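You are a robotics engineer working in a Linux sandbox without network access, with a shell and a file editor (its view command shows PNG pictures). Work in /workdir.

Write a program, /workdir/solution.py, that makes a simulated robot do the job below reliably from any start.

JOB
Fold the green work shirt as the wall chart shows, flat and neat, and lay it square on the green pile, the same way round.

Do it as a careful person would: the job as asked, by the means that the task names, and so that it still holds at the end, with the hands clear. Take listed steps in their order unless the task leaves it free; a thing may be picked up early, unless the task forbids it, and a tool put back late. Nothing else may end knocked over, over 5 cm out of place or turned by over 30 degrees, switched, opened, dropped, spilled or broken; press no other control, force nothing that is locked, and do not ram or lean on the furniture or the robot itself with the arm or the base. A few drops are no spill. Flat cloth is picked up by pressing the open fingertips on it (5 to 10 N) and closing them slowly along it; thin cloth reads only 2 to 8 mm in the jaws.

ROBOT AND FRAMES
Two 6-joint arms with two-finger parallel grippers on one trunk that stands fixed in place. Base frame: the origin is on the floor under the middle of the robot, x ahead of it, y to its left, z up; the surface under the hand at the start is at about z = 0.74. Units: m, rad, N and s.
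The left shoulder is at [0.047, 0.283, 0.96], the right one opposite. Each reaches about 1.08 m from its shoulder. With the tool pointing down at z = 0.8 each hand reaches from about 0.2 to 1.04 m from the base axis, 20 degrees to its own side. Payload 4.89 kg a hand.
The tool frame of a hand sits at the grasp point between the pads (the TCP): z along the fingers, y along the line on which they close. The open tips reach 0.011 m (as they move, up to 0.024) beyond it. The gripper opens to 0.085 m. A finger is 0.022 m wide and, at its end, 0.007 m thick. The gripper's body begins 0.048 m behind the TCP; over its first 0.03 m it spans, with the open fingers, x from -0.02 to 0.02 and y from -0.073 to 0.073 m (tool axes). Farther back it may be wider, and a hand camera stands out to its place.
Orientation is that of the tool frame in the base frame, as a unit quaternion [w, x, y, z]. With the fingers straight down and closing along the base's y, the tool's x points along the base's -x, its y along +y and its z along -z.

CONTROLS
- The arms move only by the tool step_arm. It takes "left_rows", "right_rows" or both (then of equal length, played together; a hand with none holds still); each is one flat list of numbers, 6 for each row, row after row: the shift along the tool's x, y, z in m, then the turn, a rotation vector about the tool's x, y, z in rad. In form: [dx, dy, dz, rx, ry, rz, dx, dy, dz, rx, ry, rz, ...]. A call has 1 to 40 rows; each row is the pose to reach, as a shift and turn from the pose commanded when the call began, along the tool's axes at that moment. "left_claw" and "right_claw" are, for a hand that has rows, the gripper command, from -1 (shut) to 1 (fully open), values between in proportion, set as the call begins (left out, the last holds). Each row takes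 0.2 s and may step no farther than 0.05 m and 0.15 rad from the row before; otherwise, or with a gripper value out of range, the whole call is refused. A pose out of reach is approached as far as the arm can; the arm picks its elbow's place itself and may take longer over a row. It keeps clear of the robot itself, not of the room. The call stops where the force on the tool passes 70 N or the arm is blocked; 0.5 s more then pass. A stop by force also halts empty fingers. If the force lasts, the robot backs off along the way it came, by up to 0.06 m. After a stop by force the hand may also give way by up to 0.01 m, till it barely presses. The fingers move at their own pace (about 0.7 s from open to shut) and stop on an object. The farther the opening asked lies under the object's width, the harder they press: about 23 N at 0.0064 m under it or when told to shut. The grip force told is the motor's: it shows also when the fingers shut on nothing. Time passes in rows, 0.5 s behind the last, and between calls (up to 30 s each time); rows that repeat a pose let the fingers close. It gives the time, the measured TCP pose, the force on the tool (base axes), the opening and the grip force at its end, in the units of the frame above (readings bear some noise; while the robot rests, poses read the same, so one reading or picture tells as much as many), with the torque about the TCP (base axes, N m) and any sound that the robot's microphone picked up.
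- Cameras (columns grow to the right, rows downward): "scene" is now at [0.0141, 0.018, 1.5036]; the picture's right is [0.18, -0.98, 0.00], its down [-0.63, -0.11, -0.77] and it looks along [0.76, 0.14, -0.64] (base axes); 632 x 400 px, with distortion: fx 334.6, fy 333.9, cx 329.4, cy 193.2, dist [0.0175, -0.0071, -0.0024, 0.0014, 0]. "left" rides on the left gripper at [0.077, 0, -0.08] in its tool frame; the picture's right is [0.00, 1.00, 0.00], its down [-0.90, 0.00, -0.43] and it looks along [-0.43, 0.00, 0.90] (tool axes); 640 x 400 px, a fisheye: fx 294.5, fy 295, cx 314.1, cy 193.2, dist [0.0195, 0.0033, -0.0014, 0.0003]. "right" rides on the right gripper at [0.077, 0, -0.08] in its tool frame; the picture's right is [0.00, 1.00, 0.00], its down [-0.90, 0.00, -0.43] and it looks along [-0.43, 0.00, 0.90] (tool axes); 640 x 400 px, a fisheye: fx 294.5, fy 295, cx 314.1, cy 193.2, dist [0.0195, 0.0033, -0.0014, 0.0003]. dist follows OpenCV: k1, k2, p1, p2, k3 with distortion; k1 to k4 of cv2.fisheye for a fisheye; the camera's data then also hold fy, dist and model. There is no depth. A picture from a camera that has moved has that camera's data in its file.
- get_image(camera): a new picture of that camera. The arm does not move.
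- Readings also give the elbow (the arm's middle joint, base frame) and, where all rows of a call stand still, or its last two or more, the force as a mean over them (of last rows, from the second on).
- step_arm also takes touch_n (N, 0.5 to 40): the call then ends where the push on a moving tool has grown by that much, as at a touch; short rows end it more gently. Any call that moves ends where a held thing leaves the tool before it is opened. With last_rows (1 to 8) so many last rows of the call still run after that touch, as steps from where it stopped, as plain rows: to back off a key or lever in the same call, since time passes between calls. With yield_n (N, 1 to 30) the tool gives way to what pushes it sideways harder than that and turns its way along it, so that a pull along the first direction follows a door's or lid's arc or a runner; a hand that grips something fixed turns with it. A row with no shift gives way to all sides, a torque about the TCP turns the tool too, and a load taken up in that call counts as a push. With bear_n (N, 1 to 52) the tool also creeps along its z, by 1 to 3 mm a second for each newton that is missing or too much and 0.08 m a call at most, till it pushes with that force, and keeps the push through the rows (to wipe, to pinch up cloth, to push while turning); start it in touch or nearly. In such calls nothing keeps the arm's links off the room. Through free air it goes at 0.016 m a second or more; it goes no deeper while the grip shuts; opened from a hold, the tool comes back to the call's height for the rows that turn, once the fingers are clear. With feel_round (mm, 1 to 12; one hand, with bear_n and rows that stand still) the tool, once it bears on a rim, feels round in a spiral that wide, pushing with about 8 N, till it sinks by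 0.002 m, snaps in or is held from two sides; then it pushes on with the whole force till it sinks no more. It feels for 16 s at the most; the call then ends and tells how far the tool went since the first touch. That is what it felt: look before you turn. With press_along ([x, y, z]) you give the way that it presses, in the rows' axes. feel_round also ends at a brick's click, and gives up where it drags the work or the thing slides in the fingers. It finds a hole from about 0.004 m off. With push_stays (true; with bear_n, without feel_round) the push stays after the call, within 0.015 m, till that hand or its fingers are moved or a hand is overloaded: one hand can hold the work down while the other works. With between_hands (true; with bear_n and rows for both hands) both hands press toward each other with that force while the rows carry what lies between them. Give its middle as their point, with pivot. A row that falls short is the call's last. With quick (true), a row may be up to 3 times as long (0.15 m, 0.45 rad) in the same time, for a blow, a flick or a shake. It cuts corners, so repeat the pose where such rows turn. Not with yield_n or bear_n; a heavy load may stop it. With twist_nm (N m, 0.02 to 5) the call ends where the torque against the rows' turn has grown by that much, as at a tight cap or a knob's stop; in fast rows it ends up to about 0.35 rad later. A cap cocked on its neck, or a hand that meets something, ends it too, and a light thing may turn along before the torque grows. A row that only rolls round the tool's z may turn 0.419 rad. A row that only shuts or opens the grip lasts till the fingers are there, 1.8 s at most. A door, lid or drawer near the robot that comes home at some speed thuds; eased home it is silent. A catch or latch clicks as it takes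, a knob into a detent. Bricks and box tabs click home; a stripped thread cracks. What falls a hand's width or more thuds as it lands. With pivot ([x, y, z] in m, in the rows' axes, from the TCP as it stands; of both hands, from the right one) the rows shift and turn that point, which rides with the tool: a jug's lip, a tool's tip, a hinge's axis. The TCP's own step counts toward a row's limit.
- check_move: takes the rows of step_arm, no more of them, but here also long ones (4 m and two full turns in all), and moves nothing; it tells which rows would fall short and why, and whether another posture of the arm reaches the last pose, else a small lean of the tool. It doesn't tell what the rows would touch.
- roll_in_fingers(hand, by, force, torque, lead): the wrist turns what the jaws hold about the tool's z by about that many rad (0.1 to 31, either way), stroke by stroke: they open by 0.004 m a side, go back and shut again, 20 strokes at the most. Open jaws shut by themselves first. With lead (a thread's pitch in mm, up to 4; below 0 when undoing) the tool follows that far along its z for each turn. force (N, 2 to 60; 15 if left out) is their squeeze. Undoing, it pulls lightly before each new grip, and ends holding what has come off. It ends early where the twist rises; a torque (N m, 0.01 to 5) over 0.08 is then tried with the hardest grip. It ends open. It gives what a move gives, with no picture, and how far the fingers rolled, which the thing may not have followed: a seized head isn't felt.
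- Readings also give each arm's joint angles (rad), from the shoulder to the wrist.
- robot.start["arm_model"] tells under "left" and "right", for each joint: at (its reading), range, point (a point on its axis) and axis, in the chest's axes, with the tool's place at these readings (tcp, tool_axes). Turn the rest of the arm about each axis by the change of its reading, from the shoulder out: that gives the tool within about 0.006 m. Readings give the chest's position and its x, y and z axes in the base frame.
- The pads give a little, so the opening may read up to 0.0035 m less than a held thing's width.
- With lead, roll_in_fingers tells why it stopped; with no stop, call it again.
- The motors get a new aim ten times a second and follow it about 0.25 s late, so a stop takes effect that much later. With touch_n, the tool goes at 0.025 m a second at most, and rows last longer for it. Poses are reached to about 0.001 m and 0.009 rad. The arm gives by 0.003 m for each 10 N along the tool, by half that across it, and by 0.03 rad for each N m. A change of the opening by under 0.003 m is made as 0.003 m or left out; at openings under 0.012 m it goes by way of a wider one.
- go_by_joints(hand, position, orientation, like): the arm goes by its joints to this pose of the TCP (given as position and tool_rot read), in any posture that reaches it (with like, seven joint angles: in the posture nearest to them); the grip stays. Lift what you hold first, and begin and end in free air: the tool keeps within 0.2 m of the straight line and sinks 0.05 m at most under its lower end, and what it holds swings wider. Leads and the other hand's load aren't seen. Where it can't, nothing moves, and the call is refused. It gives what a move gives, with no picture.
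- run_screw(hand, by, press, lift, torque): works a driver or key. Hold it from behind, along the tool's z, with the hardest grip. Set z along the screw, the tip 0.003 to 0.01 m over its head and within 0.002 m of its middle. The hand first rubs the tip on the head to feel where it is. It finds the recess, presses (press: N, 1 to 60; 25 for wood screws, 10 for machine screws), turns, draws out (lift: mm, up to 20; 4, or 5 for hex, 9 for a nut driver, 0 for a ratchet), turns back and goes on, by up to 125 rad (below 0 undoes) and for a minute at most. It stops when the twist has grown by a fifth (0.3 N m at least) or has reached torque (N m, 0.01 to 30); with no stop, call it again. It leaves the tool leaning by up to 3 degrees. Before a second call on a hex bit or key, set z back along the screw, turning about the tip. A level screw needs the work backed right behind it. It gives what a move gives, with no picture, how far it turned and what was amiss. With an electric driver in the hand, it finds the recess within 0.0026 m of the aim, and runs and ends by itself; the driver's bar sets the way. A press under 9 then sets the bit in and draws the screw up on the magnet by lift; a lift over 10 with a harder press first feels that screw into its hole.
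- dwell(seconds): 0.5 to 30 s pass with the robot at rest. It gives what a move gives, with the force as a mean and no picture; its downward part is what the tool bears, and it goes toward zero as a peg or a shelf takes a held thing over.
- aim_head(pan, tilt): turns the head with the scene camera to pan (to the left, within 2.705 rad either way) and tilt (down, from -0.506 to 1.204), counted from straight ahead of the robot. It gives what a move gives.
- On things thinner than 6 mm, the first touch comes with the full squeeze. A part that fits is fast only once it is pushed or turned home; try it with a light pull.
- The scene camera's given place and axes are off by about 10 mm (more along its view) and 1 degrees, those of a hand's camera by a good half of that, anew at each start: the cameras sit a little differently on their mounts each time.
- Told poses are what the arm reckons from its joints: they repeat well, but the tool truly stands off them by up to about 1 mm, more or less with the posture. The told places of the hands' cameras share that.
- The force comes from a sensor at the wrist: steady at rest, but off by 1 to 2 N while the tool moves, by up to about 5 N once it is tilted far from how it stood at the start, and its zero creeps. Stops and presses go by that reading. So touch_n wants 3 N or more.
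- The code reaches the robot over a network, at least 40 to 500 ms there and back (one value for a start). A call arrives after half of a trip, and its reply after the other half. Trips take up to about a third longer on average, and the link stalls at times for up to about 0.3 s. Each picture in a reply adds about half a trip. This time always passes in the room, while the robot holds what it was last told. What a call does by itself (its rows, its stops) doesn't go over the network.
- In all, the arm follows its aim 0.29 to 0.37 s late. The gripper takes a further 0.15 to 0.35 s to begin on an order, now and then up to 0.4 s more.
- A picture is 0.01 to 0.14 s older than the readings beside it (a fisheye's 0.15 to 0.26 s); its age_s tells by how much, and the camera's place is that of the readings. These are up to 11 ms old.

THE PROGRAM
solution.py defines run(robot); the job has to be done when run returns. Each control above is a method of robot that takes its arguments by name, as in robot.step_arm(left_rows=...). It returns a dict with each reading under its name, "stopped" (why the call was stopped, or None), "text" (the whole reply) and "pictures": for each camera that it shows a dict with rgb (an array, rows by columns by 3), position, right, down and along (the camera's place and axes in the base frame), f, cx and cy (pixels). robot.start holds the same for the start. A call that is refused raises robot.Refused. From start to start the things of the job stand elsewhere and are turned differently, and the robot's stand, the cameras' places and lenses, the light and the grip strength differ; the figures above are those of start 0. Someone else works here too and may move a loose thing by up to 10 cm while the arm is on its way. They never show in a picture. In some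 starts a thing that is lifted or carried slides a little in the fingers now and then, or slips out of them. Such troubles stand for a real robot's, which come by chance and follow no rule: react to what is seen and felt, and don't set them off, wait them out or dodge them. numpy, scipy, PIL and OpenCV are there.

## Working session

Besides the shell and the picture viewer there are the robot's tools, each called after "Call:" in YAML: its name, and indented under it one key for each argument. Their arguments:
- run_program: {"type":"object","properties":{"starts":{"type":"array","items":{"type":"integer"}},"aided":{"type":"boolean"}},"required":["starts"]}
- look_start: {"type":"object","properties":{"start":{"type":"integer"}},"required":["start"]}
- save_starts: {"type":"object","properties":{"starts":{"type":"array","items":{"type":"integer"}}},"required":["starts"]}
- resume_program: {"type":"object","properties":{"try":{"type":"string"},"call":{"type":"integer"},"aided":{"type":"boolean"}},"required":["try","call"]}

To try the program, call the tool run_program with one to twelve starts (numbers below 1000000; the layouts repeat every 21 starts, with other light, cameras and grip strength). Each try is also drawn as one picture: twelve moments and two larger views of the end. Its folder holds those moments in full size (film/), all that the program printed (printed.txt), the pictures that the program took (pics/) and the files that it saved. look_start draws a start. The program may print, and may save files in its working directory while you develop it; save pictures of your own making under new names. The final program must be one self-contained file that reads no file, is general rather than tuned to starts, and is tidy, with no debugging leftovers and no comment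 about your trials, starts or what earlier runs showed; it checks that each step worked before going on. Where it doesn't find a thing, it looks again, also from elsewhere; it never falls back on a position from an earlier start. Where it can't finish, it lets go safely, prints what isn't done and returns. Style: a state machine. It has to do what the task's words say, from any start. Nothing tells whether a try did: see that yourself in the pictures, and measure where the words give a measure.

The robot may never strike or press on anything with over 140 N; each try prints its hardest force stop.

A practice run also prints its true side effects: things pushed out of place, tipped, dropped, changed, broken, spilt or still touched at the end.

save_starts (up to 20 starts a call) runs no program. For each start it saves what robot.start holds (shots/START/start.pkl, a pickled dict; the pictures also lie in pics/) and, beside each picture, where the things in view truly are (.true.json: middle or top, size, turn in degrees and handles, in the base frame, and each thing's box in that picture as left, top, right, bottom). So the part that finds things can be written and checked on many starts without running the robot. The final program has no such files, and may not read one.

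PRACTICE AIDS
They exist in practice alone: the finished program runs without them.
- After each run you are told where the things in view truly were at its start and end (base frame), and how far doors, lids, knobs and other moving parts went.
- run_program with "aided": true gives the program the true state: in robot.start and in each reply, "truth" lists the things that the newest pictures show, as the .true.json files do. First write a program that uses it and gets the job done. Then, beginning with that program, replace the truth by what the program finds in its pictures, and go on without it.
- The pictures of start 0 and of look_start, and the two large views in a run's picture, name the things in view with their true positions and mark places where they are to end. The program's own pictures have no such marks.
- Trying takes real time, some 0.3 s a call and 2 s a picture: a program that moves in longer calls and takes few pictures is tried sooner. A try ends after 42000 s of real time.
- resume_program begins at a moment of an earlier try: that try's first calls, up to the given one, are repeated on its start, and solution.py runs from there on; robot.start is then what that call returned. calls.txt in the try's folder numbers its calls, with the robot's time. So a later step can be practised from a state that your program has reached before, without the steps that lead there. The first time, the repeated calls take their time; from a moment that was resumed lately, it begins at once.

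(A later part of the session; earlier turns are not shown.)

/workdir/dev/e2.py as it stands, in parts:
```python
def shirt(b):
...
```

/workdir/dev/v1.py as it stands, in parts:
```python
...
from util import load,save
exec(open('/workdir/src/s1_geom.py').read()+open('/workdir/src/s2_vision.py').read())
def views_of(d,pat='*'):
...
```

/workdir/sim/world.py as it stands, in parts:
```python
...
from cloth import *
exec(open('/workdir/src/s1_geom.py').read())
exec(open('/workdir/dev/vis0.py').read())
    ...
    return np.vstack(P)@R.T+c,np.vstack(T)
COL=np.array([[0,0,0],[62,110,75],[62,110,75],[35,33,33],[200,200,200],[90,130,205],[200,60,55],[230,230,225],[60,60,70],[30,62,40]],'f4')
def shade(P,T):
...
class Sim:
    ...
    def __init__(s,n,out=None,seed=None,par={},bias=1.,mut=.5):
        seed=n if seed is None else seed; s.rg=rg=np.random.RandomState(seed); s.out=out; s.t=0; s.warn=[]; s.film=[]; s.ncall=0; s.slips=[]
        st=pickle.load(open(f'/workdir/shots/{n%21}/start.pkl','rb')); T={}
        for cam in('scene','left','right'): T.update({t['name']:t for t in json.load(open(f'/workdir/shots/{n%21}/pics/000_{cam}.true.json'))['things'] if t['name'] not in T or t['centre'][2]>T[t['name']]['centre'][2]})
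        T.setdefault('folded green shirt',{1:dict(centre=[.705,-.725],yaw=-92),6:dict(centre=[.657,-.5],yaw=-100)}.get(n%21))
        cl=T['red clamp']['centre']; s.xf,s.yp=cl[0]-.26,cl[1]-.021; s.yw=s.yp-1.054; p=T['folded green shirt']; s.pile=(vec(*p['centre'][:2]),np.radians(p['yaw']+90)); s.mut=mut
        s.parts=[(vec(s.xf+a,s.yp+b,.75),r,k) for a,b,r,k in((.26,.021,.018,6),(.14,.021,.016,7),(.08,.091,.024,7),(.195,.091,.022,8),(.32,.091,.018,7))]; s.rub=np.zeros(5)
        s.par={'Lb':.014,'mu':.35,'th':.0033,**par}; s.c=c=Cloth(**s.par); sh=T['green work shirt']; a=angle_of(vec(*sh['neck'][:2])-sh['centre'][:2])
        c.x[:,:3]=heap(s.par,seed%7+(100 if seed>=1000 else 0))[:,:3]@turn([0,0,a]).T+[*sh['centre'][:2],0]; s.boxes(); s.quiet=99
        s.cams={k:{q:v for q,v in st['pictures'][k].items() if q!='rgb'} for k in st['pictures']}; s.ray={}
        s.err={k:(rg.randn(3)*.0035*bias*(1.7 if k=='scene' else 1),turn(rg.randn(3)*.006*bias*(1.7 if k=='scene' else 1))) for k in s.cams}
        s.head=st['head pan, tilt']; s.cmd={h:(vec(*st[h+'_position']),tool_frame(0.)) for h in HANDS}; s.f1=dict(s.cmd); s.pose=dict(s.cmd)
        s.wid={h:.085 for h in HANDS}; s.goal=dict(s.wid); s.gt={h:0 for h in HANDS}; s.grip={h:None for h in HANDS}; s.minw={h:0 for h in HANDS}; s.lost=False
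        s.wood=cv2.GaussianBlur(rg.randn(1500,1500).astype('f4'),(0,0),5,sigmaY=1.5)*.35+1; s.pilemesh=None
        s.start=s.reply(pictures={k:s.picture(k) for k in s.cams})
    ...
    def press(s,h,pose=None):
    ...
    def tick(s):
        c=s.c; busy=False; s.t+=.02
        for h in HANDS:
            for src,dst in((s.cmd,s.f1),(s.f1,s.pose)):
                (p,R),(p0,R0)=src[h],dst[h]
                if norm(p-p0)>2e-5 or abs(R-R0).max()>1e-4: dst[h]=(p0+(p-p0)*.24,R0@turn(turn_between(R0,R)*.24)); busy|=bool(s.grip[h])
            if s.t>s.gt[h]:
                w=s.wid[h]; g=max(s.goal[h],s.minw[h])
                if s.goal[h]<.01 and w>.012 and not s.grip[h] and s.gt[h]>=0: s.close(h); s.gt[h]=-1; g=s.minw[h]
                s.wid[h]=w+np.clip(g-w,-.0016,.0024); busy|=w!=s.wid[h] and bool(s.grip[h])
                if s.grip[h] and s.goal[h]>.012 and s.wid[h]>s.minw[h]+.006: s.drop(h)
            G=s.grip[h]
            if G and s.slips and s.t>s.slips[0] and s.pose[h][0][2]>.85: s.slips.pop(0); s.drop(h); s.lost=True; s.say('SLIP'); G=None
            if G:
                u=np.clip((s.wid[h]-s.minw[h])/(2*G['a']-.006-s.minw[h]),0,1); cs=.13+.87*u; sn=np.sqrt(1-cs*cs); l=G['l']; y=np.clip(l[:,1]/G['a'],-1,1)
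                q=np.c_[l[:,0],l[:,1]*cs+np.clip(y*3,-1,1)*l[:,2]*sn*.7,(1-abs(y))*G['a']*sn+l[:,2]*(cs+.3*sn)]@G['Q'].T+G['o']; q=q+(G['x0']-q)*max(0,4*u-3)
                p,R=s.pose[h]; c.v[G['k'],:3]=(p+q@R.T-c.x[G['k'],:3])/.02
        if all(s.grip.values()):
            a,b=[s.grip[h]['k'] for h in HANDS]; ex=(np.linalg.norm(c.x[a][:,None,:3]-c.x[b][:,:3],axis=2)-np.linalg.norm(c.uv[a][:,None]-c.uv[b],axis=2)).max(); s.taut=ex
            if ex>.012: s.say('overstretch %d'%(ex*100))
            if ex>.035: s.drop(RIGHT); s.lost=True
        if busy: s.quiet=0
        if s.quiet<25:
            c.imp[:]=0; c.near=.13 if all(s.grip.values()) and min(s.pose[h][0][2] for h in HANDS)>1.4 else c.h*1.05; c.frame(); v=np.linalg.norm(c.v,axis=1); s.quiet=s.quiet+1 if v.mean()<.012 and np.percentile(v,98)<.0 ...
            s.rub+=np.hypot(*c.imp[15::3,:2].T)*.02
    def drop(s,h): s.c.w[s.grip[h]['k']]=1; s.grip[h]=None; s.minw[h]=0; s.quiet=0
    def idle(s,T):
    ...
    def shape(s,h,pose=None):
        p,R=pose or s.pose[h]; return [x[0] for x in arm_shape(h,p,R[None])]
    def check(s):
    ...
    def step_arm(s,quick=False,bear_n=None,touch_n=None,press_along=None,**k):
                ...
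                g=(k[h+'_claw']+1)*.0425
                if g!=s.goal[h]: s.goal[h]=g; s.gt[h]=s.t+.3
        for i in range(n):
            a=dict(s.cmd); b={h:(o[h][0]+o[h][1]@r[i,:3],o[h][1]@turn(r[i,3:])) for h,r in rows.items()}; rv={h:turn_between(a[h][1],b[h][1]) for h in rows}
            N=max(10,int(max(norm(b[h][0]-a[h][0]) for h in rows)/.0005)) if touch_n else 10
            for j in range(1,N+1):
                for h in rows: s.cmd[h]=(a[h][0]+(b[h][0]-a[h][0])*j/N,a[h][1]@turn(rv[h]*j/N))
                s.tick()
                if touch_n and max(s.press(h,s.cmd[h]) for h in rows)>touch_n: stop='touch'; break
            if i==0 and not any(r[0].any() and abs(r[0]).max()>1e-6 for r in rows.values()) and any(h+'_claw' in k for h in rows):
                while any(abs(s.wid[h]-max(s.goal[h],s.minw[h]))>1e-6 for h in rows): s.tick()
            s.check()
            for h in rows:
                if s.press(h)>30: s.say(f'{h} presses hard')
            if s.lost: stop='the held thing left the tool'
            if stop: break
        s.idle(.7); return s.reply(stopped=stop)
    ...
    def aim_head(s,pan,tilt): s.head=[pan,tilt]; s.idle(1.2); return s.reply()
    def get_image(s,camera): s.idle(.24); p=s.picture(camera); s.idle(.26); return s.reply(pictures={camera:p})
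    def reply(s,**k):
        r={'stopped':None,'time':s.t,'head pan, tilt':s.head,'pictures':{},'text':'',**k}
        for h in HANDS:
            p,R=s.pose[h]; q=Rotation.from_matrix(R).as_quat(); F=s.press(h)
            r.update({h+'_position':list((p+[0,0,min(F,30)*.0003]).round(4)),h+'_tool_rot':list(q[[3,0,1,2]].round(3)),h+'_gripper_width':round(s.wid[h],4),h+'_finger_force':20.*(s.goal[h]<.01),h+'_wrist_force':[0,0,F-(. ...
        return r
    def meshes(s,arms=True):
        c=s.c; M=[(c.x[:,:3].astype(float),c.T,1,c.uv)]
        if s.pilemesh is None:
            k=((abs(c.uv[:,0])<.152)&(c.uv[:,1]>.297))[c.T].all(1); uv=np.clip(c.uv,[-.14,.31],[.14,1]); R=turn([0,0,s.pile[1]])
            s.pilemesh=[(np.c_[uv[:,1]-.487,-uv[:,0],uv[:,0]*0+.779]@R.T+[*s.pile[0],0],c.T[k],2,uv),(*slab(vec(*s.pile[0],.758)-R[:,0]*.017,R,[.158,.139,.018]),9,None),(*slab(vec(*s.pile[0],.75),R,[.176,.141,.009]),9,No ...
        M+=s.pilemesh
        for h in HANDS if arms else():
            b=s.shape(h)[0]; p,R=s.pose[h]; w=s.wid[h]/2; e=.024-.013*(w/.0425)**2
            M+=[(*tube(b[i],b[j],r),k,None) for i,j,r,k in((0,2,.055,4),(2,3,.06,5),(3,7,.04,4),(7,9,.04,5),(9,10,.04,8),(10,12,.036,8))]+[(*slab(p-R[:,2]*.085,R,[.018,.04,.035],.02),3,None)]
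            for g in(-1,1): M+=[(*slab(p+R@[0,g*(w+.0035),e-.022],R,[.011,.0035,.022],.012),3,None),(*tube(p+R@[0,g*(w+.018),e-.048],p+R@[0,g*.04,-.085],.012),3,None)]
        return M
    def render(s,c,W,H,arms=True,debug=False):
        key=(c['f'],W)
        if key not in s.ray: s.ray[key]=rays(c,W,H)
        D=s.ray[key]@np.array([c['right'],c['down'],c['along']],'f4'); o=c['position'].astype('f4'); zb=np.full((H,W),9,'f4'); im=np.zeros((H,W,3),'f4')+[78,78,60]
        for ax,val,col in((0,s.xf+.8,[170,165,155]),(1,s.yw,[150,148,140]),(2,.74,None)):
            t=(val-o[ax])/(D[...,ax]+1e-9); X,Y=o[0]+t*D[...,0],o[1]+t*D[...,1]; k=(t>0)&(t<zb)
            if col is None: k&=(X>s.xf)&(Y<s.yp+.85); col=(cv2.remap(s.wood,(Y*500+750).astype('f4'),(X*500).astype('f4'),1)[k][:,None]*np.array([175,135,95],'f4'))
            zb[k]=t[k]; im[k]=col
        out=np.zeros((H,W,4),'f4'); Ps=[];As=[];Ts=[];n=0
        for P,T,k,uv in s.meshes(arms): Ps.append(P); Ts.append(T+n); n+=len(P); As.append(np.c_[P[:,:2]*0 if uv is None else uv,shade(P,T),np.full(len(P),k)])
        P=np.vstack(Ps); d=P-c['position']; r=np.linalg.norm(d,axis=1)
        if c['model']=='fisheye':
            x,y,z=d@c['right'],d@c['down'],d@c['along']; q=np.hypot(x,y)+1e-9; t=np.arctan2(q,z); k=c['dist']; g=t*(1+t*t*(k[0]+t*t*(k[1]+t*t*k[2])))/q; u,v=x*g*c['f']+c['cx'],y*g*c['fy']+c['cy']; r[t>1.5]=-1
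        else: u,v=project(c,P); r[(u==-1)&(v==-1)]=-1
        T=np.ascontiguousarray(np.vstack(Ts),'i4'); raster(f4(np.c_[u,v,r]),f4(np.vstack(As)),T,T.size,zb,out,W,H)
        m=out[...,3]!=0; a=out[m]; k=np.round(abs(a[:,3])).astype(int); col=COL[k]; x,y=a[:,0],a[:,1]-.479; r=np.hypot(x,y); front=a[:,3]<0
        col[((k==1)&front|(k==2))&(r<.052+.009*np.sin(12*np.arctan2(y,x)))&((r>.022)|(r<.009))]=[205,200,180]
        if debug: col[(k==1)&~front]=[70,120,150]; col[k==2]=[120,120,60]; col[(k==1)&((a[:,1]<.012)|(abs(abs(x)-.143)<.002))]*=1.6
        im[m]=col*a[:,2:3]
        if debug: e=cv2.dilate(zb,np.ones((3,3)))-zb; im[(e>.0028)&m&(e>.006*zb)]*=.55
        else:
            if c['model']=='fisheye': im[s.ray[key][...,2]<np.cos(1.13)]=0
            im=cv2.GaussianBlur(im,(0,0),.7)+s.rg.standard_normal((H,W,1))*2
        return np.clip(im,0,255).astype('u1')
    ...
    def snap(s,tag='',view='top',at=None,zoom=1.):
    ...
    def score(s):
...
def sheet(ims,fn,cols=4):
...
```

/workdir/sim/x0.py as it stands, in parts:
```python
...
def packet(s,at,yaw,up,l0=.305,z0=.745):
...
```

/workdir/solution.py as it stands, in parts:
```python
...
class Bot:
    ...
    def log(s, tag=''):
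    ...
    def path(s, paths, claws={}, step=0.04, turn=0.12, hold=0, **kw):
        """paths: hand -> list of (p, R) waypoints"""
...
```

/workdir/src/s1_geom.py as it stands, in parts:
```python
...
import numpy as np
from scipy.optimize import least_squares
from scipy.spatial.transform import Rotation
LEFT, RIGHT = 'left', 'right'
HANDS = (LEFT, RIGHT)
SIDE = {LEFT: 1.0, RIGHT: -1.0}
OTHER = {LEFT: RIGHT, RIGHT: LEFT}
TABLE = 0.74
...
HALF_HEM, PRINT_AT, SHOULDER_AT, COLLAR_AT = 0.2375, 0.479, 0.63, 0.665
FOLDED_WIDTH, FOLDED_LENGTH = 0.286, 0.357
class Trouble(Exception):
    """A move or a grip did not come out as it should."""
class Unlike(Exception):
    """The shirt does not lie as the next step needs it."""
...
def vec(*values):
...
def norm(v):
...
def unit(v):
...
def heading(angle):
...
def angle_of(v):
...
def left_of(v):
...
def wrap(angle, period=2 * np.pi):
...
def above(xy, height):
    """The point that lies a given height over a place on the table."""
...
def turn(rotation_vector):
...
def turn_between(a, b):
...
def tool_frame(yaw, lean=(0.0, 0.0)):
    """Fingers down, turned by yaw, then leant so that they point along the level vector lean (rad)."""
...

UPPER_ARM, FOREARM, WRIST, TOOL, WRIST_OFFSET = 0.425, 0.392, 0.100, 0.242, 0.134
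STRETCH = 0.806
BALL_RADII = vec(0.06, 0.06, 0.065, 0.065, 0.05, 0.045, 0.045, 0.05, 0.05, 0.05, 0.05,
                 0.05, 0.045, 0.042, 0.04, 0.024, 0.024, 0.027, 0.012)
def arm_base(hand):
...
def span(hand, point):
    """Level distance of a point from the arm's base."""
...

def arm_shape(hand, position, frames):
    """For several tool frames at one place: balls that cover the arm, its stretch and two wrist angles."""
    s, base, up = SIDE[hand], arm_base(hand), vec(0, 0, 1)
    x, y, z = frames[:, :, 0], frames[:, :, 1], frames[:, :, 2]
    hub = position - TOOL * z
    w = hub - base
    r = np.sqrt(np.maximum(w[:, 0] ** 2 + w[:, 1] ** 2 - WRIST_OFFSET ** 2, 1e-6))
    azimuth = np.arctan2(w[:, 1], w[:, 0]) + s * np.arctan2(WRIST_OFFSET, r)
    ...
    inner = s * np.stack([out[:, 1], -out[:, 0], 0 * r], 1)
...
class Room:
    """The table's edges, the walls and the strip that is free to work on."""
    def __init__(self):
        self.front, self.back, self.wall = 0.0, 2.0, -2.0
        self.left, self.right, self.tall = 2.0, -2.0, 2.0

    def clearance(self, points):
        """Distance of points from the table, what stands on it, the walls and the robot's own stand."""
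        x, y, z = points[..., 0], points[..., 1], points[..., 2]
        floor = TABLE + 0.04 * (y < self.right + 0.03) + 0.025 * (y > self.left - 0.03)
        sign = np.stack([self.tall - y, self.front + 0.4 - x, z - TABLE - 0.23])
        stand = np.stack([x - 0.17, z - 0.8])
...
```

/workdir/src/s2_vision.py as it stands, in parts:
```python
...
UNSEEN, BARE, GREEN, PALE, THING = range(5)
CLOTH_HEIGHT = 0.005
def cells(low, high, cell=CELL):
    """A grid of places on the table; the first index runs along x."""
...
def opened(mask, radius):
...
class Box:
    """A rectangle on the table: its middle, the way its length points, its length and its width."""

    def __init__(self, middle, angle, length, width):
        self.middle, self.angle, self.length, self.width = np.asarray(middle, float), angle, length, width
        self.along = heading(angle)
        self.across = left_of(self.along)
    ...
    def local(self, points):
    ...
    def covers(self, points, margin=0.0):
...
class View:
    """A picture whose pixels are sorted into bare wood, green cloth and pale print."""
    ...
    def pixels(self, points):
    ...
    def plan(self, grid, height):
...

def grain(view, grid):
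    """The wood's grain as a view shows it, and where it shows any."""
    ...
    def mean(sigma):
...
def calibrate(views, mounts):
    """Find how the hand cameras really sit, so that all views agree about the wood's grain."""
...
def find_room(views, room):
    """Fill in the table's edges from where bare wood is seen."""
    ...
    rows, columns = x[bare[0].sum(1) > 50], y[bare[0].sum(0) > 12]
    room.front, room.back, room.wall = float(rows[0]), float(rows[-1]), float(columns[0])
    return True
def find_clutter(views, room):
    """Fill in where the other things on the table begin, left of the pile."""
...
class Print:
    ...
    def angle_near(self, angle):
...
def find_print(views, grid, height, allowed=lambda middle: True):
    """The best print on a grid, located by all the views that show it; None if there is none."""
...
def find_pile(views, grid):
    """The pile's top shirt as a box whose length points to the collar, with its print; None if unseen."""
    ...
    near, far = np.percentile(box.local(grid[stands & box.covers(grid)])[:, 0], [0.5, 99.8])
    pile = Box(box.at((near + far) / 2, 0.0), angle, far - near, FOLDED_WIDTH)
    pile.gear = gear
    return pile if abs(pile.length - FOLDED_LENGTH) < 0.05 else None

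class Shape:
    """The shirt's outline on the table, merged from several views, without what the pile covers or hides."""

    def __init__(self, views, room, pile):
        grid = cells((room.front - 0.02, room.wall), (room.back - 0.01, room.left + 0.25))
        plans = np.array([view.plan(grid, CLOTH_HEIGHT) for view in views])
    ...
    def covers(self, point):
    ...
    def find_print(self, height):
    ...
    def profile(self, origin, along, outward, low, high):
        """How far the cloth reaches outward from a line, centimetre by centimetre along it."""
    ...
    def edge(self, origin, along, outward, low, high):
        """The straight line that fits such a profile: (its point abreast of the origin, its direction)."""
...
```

View /workdir/pics/a.png

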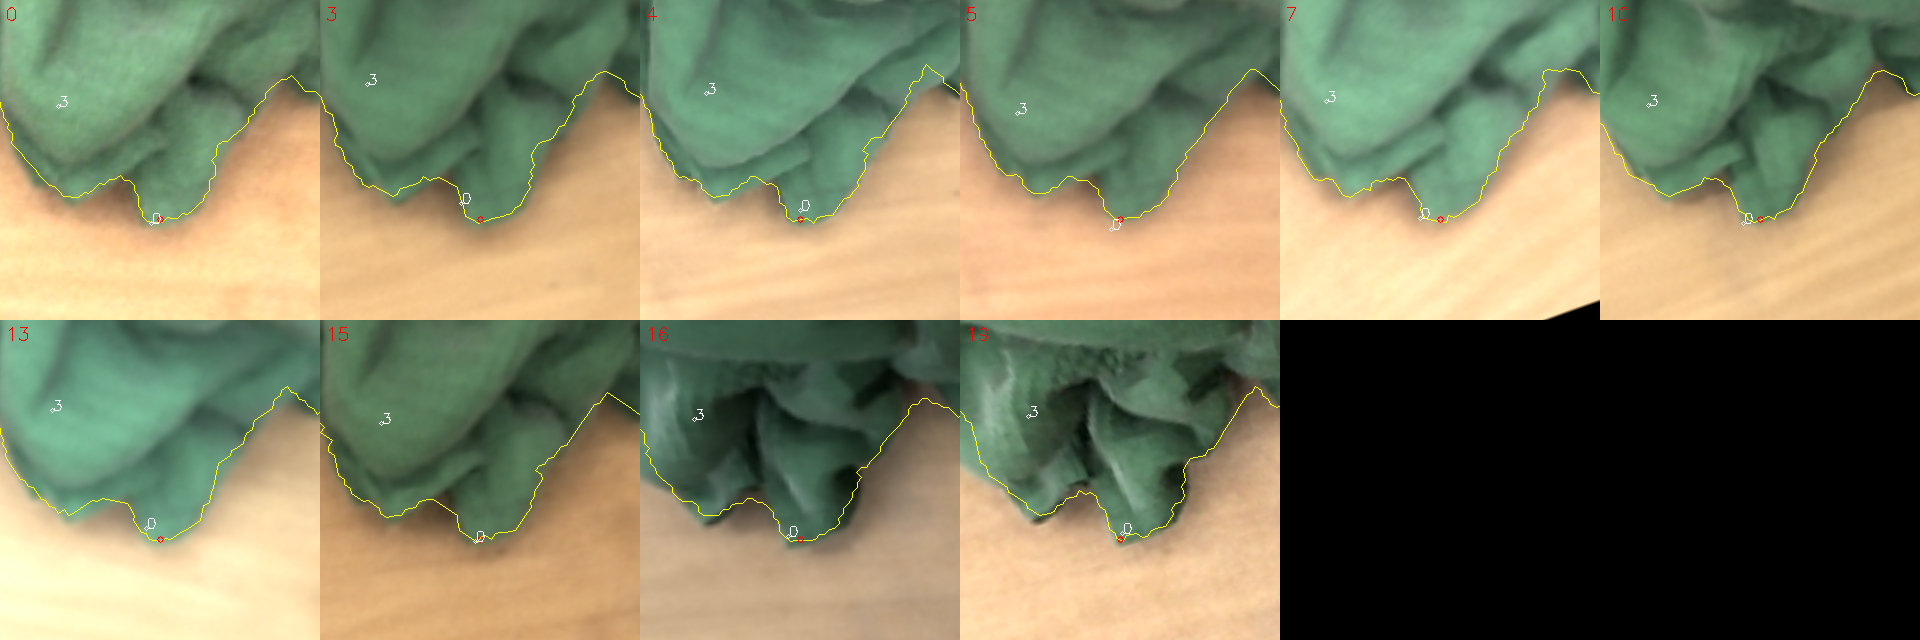

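```bash
cd /workdir && python - <<'E'
s=open('src/s1_geom.py').read()
s=s.replace("UPPER_ARM, FOREARM, WRIST, TOOL, WRIST_OFFSET = 0.425, 0.392, 0.100, 0.242, 0.134\nSTRETCH = 0.806",
"UPPER_ARM, FOREARM, WRIST, TOOL, WRIST_OFFSET = 0.425, 0.392, 0.100, 0.242, 0.134\nFINGERTIP = 0.023\nSTRETCH = 0.806")
s=s.replace('''def arm_shape(hand, position, frames):
    """For several tool frames at one place: balls that cover the arm, its stretch and two wrist angles."""''','''def arm_shape(hand, tip, frames):
    """For several tool frames at one fingertip place: balls that cover the arm, its stretch and two wrist angles."""''')
s=s.replace("    hub = position - TOOL * z\n","    position = tip - FINGERTIP * z\n    hub = position - TOOL * z\n")
s=s.replace("from scipy.optimize import least_squares","from scipy.optimize import least_squares, nnls")
s=s.replace('''def arm_shape(''','''def farthest_x(hand, y, radius):
    """The largest x at this y that lies within a radius of the arm's base."""
    base = arm_base(hand)
    return base[0] + np.sqrt(max(radius ** 2 - (y - base[1]) ** 2, 0.0))


def arm_shape(''',1)
s=s.replace('''        self.left, self.right, self.tall = 2.0, -2.0, 2.0
''','''        self.left, self.right, self.tall = 2.0, -2.0, 2.0
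        self.pile = None

    def ground(self, point, margin=0.035):
        """Height over the table of what lies at or close to a place."""
        return self.pile.gear.height if self.pile.covers(point[:2], margin) else 0.0
''')
s=s.replace("        floor = TABLE + 0.04 * (y < self.right + 0.03) + 0.025 * (y > self.left - 0.03)\n",
"""        floor = TABLE + 0.025 * (y > self.left - 0.02)
        if self.pile:
            floor = floor + self.pile.gear.height * self.pile.covers(points[..., :2], 0.02)
""")
open('src/s1_geom.py','w').write(s)
s=open('src/s2_vision.py').read()
s=s.replace("room.front, room.back, room.wall = float(rows[0]), float(rows[-1]), float(columns[0])","room.front, room.back, room.wall = float(rows[0]), float(rows[-1]) - 0.01, float(columns[0]) + 0.02")
s=s.replace("    def __init__(self, views, room, pile):\n        grid = cells((room.front - 0.02, room.wall), (room.back - 0.01, room.left + 0.25))","    def __init__(self, views, room):\n        pile, grid = room.pile, cells((room.front - 0.02, room.wall), (room.back, room.left + 0.25))")
s=s.replace('''def grain(view, grid):''','''class Eyes:
    """Takes views, with what is known about each camera's mount and colour cast."""

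    def __init__(self, robot):
        self.robot = robot
        self.mounts = {camera: np.zeros(6) for camera in robot.start['pictures']}
        self.first = {camera: View(camera, picture, self.mounts[camera])
                      for camera, picture in robot.start['pictures'].items()}

    def view(self, camera):
        picture = self.robot.get_image(camera=camera)['pictures'][camera]
        return View(camera, picture, self.mounts[camera], self.first[camera].wood)


def grain(view, grid):''')
open('src/s2_vision.py','w').write(s)
E
cat > src/s3_motion.py <<'E'


# ---------------------------------------------------------------- motion

PINCH_OPENING = 0.045
CLOTH_STIFFNESS = 330.0
LEANS = np.array([(0.0, 0.0)] + [size * heading(a) for size in np.arange(0.12, 1.5, 0.12)
                                 for a in np.linspace(0, 2 * np.pi, 8 + 2 * int(size * 14), endpoint=False)])


class Aim:
    """Where the fingertips go, the hand's yaw, the lean wished for, and whether the tips must be level."""

    def __init__(self, position, yaw, lean=(0.0, 0.0), level=False):
        self.position, self.yaw, self.lean, self.level = np.asarray(position, float), yaw, vec(*lean), level

    def turned(self, angle):
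        return Aim(self.position, self.yaw + angle, self.lean, self.level)

    def shifted(self, x, y, z):
        return Aim(self.position + [x, y, z], self.yaw, self.lean, self.level)


class Arms:
    """Plans and plays the moves of both arms, clear of the room and of each other.

    A stop is a dict with an Aim for each hand that moves. While a hand holds cloth, the half turns
    chosen at its pinch are added to the yaw of its aims.
    """

    def __init__(self, robot, room):
        self.robot, self.room, self.state = robot, room, dict(robot.start)
        self.position, self.lean = {}, {}
        self.yaw, self.half_turns = dict.fromkeys(HANDS, 0.0), dict.fromkeys(HANDS, 0.0)
        self.shut = set()
        for hand in HANDS:
            self.read_pose(hand, with_turn=True)

    def measured(self, hand):
        w, x, y, z = self.state[hand + '_tool_rot']
        frame = Rotation.from_quat([x, y, z, w]).as_matrix()
        return self.state[hand + '_position'] + FINGERTIP * frame[:, 2], frame

    def read_pose(self, hand, with_turn=False):
        self.position[hand], frame = self.measured(hand)
        if with_turn:
            lean = self.lean[hand] = unit(frame[:2, 2]) * np.arccos(np.clip(-frame[2, 2], -1, 1))
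            self.yaw[hand] += wrap(angle_of(-(turn([-lean[1], lean[0], 0]) @ frame)[:, 0]) - self.yaw[hand])

    def frame(self, hand):
        return tool_frame(self.yaw[hand], self.lean[hand])

    def place(self, hand):
        return self.position[hand][:2]

    def height(self, hand):
        return self.position[hand][2] - TABLE

    def here(self, hand):
        return Aim(self.position[hand], self.yaw[hand] - self.half_turns[hand], self.lean[hand])

    def holds(self, hand):
        return hand in self.shut and 0.0008 < self.state[hand + '_gripper_width'] < 0.03

    def balls(self, hand):
        return arm_shape(hand, self.position[hand], self.frame(hand)[None])[0][0]

    def best_lean(self, hand, aim, others=None, previous=None):
        """The lean that suits an aim best: (lean, the arm's balls, shortfall in m, cost)."""
        if aim.level:
            leans = np.arange(-1.0, 1.01, 0.05)[:, None] * heading(aim.yaw)
        else:
            leans = np.vstack([LEANS, aim.lean])
        balls, stretch, sideways, roll = arm_shape(hand, aim.position, tool_frame(aim.yaw, leans))
        gap = (self.room.clearance(balls[:, :-1]) - BALL_RADII[:-1]).min(1)
        roll += 2 * np.pi * np.round((angle_of(aim.position - arm_base(hand)) - aim.yaw - roll) / (2 * np.pi))
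        short = np.maximum(stretch - STRETCH, 0) * 3 + np.maximum(0.27 - stretch, 0) + np.maximum(-gap, 0)
        short += 0.2 * np.maximum(abs(sideways) - 0.88, 0) + 0.1 * np.maximum(abs(roll) - 2.98, 0)
        crowding = np.maximum(0.015 - gap, 0)
        if others is not None:
            squares = (balls ** 2).sum(2)[:, :, None] + (others ** 2).sum(1) - 2 * balls @ others.T
            apart = (np.sqrt(np.maximum(squares, 0)) - BALL_RADII[:, None] - BALL_RADII).min((1, 2))
            short += np.maximum(0.015 - apart, 0)
            crowding += 0.5 * np.maximum(0.05 - apart, 0)
        cost = 200 * short + 12 * crowding + 8 * np.maximum(stretch - 0.78, 0) + ((leans - aim.lean) ** 2).sum(1)
        if previous is not None:
            cost += 0.3 * ((leans - previous) ** 2).sum(1)
        best = np.argmin(cost)
        return leans[best], balls[best], short[best], cost[best]

    def settle(self, stop, previous=None):
        """Leans for the hands at one stop: (leans, shortfall, cost)."""
        balls = {hand: None if hand in stop else self.balls(hand) for hand in HANDS}
        found = {}
        for hand in (list(stop) * 2)[:2 * len(stop) - 1]:
            found[hand] = self.best_lean(hand, stop[hand], balls[OTHER[hand]], previous and previous[hand])
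            balls[hand] = found[hand][1]
        return ({hand: f[0] for hand, f in found.items()},
                sum(f[2] for f in found.values()), sum(f[3] for f in found.values()))

    def choose_half_turns(self, stops):
        """Half a turn makes no difference to a pinch: (cost, shortfall at the pinch, half turns that suit best)."""
        choices = []
        for hand, first in stops[0].items():
            scored = []
            for extra in np.pi * np.arange(-3, 4):
                if abs(first.yaw + extra - angle_of(first.position - arm_base(hand))) < 3.3:
                    cost = sum(self.best_lean(hand, stop[hand].turned(extra))[3] for stop in stops)
                    scored.append((cost + 0.04 * abs(first.yaw + extra - self.yaw[hand]), extra))
            choices.append(sorted(scored)[:2])
        results = []
        for choice in itertools.product(*choices):
            extras = {**self.half_turns, **{hand: extra for hand, (_, extra) in zip(stops[0], choice)}}
            settled = [self.settle({hand: aim.turned(extras[hand]) for hand, aim in stop.items()}) for stop in stops]
            turning = sum(abs(aim.yaw + extras[hand] - self.yaw[hand]) for hand, aim in stops[0].items())
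            results.append((sum(s[2] for s in settled) + 0.04 * turning, settled[0][1], extras))
        return min(results, key=lambda result: result[0])

    def move(self, stops, speed=0.5, wait=0, rest=0, opening=None):
        """Take the hands through the stops together, with still rows before (wait) and after (rest)."""
        hands = list(stops[0])
        track = {hand: [(self.position[hand], self.yaw[hand], self.lean[hand])] * (1 + wait) for hand in hands}
        for stop in stops:
            stop = {hand: stop[hand].turned(self.half_turns[hand]) for hand in hands}
            begin = {hand: track[hand][-1] for hand in hands}
            legs = int(np.ceil(max(max(norm(stop[hand].position - begin[hand][0]) / 0.2,
                                       abs(stop[hand].yaw - begin[hand][1]), 0.01) for hand in hands)))
            for leg in range(1, legs + 1):
                t = leg / legs
                now = {hand: Aim(begin[hand][0] * (1 - t) + aim.position * t, begin[hand][1] * (1 - t) + aim.yaw * t,
                                 aim.lean * t, aim.level and leg == legs) for hand, aim in stop.items()}
                last = {hand: track[hand][-1] for hand in hands}
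                leans = self.settle(now, {hand: last[hand][2] for hand in hands})[0]
                ends = {hand: (now[hand].position, now[hand].yaw, leans[hand]) for hand in hands}
                rows = max(max(norm(ends[hand][0] - last[hand][0]) / (0.2 * speed),
                               np.hypot(ends[hand][1] - last[hand][1], norm(ends[hand][2] - last[hand][2])) / 0.33)
                           for hand in hands)
                rows = max(1, int(np.ceil(rows - 0.03)))
                for hand in hands:
                    track[hand] += [tuple(a + (b - a) * row / rows for a, b in zip(last[hand], ends[hand]))
                                    for row in range(1, rows + 1)]
        track = {hand: track[hand][1:] + track[hand][-1:] * rest for hand in hands}
        for first in range(0, len(track[hands[0]]), 40):
            self.play({hand: poses[first:first + 40] for hand, poses in track.items()}, opening)
        if rest:
            for hand in hands:
                self.read_pose(hand)

    def play(self, track, opening=None, **feel):
        """One call: rows for a track of poses. With a stop by feel, the hands must not turn in it."""
        call = dict(feel)
        for hand, poses in track.items():
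            start = self.frame(hand)
            origin = self.position[hand] - FINGERTIP * start[:, 2]
            frames = [tool_frame(yaw, lean) for _, yaw, lean in poses]
            rows = np.array([np.r_[start.T @ (pose[0] - FINGERTIP * frame[:, 2] - origin), turn_between(start, frame)]
                             for pose, frame in zip(poses, frames)])
            steps = np.diff(np.vstack([np.zeros(6), rows]), axis=0).reshape(-1, 2, 3)
            if (np.linalg.norm(steps, axis=2) > [0.049, 0.148]).any():
                call['quick'] = True
            call[hand + '_rows'] = rows.ravel().tolist()
            if hand in self.shut:
                call[hand + '_claw'] = -1.0
            elif opening:
                call[hand + '_claw'] = float(np.clip(opening / 0.0425 - 1, -1, 1))
        self.state.update(self.robot.step_arm(**call))
        trouble = None if feel else self.state['stopped']
        for hand, poses in track.items():
            self.position[hand], self.yaw[hand], self.lean[hand] = poses[-1]
            if not feel and not trouble and norm(self.measured(hand)[0] - self.position[hand]) > 0.025:
                trouble = f'the {hand} hand fell short of its aim'
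        for hand in track:
            if feel or trouble:
                self.read_pose(hand, with_turn=bool(trouble))
        empty = [hand for hand in self.shut if not self.holds(hand)]
        if empty or trouble:
            raise Trouble(f'the {empty[0]} hand is empty' if empty else trouble)

    def pinch(self, spots, later=(), opening=PINCH_OPENING):
        """Press the open fingertips on the cloth at these aims and shut them; later are the stops to come."""
        spots = {hand: Aim(aim.position, aim.yaw, aim.lean, level=True) for hand, aim in spots.items()}
        _, short, half_turns = self.choose_half_turns([spots, *later])
        if short > 0.02:
            raise Unlike('the cloth is out of reach')
        self.half_turns = half_turns
        self.move([{hand: aim.shifted(0, 0, rise) for hand, aim in spots.items()} for rise in (0.11, 0.03, 0.007)],
                  speed=0.55, opening=opening)
        self.shut.update(spots)
        self.play({hand: [(self.position[hand], self.yaw[hand], self.lean[hand])] for hand in spots}, bear_n=6.5)

    def let_go(self, hands, then=()):
        """Open these hands, draw them back along their fingers and go on to further stops."""
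        self.shut.difference_update(hands)
        self.half_turns.update(dict.fromkeys(hands, 0.0))
        back = {hand: self.here(hand).shifted(*(-0.03 * self.frame(hand)[:, 2])) for hand in hands}
        self.move([back, {hand: aim.shifted(0, 0, 0.09) for hand, aim in back.items()}, *then],
                  wait=4, rest=2 * bool(then), opening=PINCH_OPENING)

    def tension(self):
        """The pull between the hands (N) and their distance."""
        line = self.position[LEFT] - self.position[RIGHT]
        forces = vec(*self.state['right_wrist_force']) - self.state['left_wrist_force']
        return float(forces @ unit(line)) / 2, norm(line)

    def stretch(self, most):
        """Part the hands till the cloth between them is taut; gives the distance at which it barely is."""
        for _ in range(3):
            pull, distance = self.tension()
            if pull > 2.0 or distance > most - 0.004:
                break
            way = unit(self.position[LEFT] - self.position[RIGHT])
            steps = np.linspace(0, (most - distance) / 2, 6)[1:]
            self.play({hand: [(self.position[hand] + SIDE[hand] * step * way, self.yaw[hand], self.lean[hand])
                              for step in steps] for hand in HANDS}, touch_n=3.5)
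        pull, distance = self.tension()
        return distance - max(pull - 1.2, 0.0) / CLOTH_STIFFNESS
E
cat > src/s4_states.py <<'E'


# ---------------------------------------------------------------- ways of the hands

QUARTER = np.pi / 2
CORNER_INSET, EDGE_INSET = 0.021, 0.018
LAY_SPEED = 0.25
NEAREST_X = 0.27
GYRATION = 0.125


def vantage(hand, target, height=0.42):
    """An aim from which the hand's camera has a place in the middle of its clear field."""
    base = arm_base(hand)[:2]
    place = base + unit(target - base) * np.clip(span(hand, target), 0.4, 0.76)
    ahead, aside = np.arctan((target - place + [0.077, 0.0]) / (height + 0.1))
    return Aim(above(place, height), 0.0, (ahead - 0.21, aside / 2))


def spot(point, inward, inset, height=0.003, near=0.0):
    """A pinch at an inset from a tip or an edge, closing across the way into the cloth."""
    return Aim(above(point + inset * inward, height), near + wrap(angle_of(inward) - near))


class Hold:
    """Both hands on one edge of the cloth. Its angle is the way from the right hand to the left one."""

    def __init__(self, room, width, left_twist, right_twist):
        self.room, self.width, self.twist = room, width, {LEFT: left_twist, RIGHT: right_twist}

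    def at(self, middle, height, angle=QUARTER, lean=(0.0, 0.0)):
        places = {hand: middle + SIDE[hand] * self.width / 2 * heading(angle) for hand in HANDS}
        return {hand: Aim(above(place, max(height, self.room.ground(place) + 0.022)), angle + self.twist[hand], lean)
                for hand, place in places.items()}

    def lay(self, start, end, length, angle=QUARTER, floor=0.0, lean=0.0):
        """Stops that lay a sheet of this length from under start to end; slack stays near its far end."""
        way, travel = unit(end - start), norm(end - start)
        return [self.at(start, floor + length + 0.035, angle),
                self.at(start + 0.07 * way, floor + length - 0.05, angle),
                self.at(end - 0.45 * travel * way, floor + 0.03 + 0.42 * min(travel, length), angle),
                self.at(end - 0.06 * way, floor + 0.055, angle, -0.7 * lean * way),
                self.at(end, floor + 0.022, angle, -lean * way)]


def fold_arc(room, grip, way, travel, end_height, steps=6):
    """Aims that carry a pinched edge over a fold, a given distance along a way."""
    aims = []
    for angle in np.linspace(0, np.pi, steps + 1)[1:]:
        place = grip.position[:2] + way * travel / 2 * (1 - np.cos(angle))
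        height = max(room.ground(place) + end_height, 0.4 * travel * np.sin(angle))
        aims.append(Aim(above(place, height), grip.yaw, -0.6 * way * (angle / np.pi) ** 2))
    return aims


def as_stops(paths):
    return [dict(zip(paths, aims)) for aims in zip(*paths.values())]


def pulled(box, corner, shift):
    """Where a flat thing ends up that is pulled over the ground by one point."""
    arm, middle, angle = box.local(corner), box.middle, box.angle
    for step in range(1, 21):
        r = arm[0] * heading(angle) + arm[1] * left_of(heading(angle))
        angle += left_of(r) @ shift / 20 / (GYRATION ** 2 + r @ r)
        middle = corner + shift * step / 20 - arm[0] * heading(angle) - arm[1] * left_of(heading(angle))
    return Box(middle, angle, box.length, box.width)


def offset(box, goal):
    """The greatest distance of a box's corner from its place in the goal, along either edge."""
    placed = Box(goal.middle, goal.angle, box.length, box.width)
    return float(abs(goal.local(box.corners()) - goal.local(placed.corners())).max())


def next_pull(box, goal):
    """The first of at most two pulls at corners that bring a box to its goal: (corner's signs, shift)."""
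    wanted = np.r_[box.local(goal.middle), 0.16 * wrap(goal.angle - box.angle)]
    half = vec(box.length, box.width) / 2 - 0.02
    corners = [vec(a, b) for a in (-1, 1) for b in (-1, 1)]
    plans = []
    for chosen in [*itertools.combinations(corners, 1), *itertools.combinations(corners, 2)]:
        forces = [(signs, unit(signs * share)) for signs in chosen for share in ((1, 0.1), (0.1, 1))]
        spins = [left_of(signs * half) @ force / GYRATION ** 2 for signs, force in forces]
        effects = np.array([[*force, 0.16 * spin] for (_, force), spin in zip(forces, spins)]).T
        amounts, miss = nnls(effects, wanted)
        shifts = np.array([amount * (force + spin * left_of(signs * half))
                           for amount, (signs, force), spin in zip(amounts, forces, spins)]).reshape(-1, 2, 2).sum(1)
        lengths = np.linalg.norm(shifts, axis=1)
        plans.append((miss + 0.15 * lengths.sum() + 0.005 * len(chosen), chosen[lengths.argmax()], shifts[lengths.argmax()]))
    _, signs, shift = min(plans, key=lambda plan: plan[0])
    return signs, shift[0] * box.along + shift[1] * box.across


# ---------------------------------------------------------------- the job

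class Job:
    """The state machine. Each state is a method that returns the next one, or None when all is done."""

    def __init__(self, robot):
        self.robot, self.room, self.eyes = robot, Room(), Eyes(robot)
        self.arms = Arms(robot, self.room)
        self.shirt_at, self.packet, self.gear_at = None, None, None
        self.corner_first, self.pulls = True, 0

    def run(self):
        state, failures = self.survey, 0
        while state:
            try:
                state = state()
            except (Trouble, Unlike, self.robot.Refused) as problem:
                print(f'{state.__name__}: {problem}')
                failures += 1
                if failures > MOST_FAILURES or self.arms.state['time'] > MOST_TIME or self.room.pile is None:
                    print('Not done: the shirt does not lie folded and square on the pile.')
                    return self.give_up()
                state = self.recovery(state, problem)
        print('The shirt lies folded on the pile.')

    # -- helpers

    def look(self, targets):
        """Views of a place by each of these hands, which first let go of what they hold."""
        stop = {hand: vantage(hand, vec(*target)) for hand, target in targets.items()}
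        if any(hand in self.arms.shut or self.arms.height(hand) < 0.15 for hand in stop):
            self.arms.let_go(list(stop), [stop])
        else:
            self.arms.half_turns.update(dict.fromkeys(stop, 0.0))
            self.arms.move([stop], rest=2, opening=PINCH_OPENING)
        return [self.eyes.view(hand) for hand in stop]

    def inspect(self, place, stagger=0.0):
        """The shirt's shape around a place, seen by both hands."""
        views = self.look({LEFT: place + [-stagger, 0.17], RIGHT: place + [stagger, -0.17]})
        shape = Shape(views, self.room)
        self.shirt_at = shape.middle
        return shape

    def middle_of_strip(self):
        room = self.room
        return vec(max(room.front + 0.3, 0.55), np.clip(-0.06, room.right + 0.17, room.left - 0.3))

    def hem_hold(self, width=0.42):
        return Hold(self.room, width, -0.75 * np.pi, -0.25 * np.pi)

    # -- states

    def survey(self):
        """Calibrate the hand cameras and find the table, the pile and the shirt."""
        room, views = self.room, [self.eyes.first[hand] for hand in HANDS]
        for aside in (0.0, -0.08, 0.08):
            for stop in ({LEFT: Aim((0.46, 0.24 + aside, 1.16), 0.0, (-0.22, 0.0)),
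                          RIGHT: Aim((0.52, -0.3 + aside, 1.18), 0.0, (-0.05, -0.1))},
                         {LEFT: Aim((0.6, 0.2 + aside, 1.12), -1.5),
                          RIGHT: Aim((0.6, -0.26 + aside, 1.12), 1.5, (0.0, -0.15))}):
                self.arms.move([stop], rest=3)
                views += [self.eyes.view(hand) for hand in HANDS]
            if calibrate(views, self.eyes.mounts) and find_room(views, room):
                room.pile = find_pile(views, cells((room.front, room.wall), (room.back, 0.3)))
            if room.pile:
                break
        else:
            raise Unlike('the pile is not in sight')
        room.right = float(room.pile.corners()[:, 1].max())
        find_clutter(views, room)
        self.shirt_at = Shape(views, room).middle
        self.robot.aim_head(pan=angle_of(self.middle_of_strip()), tilt=0.62)
        return self.take_heap

    def half_fold_way(self):
        """Where the left hand starts and ends laying the shirt away from the robot."""
        y = min(self.room.left - 0.09, 0.25)
        end = min(max(self.room.front + 0.08, 0.36) + 0.47, farthest_x(LEFT, y, 1.0))
        return vec(end - 0.47, y), vec(end, y)

    def half_fold_hold(self):
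        hold = Hold(self.room, 0.46, -1.1 * np.pi, 0.0)
        return hold, hold.at(self.half_fold_way()[0] + [0.1, -0.27], 0.54)

    def take_heap(self):
        """The right hand takes the chest by its print, and the left hand the corner farthest from it."""
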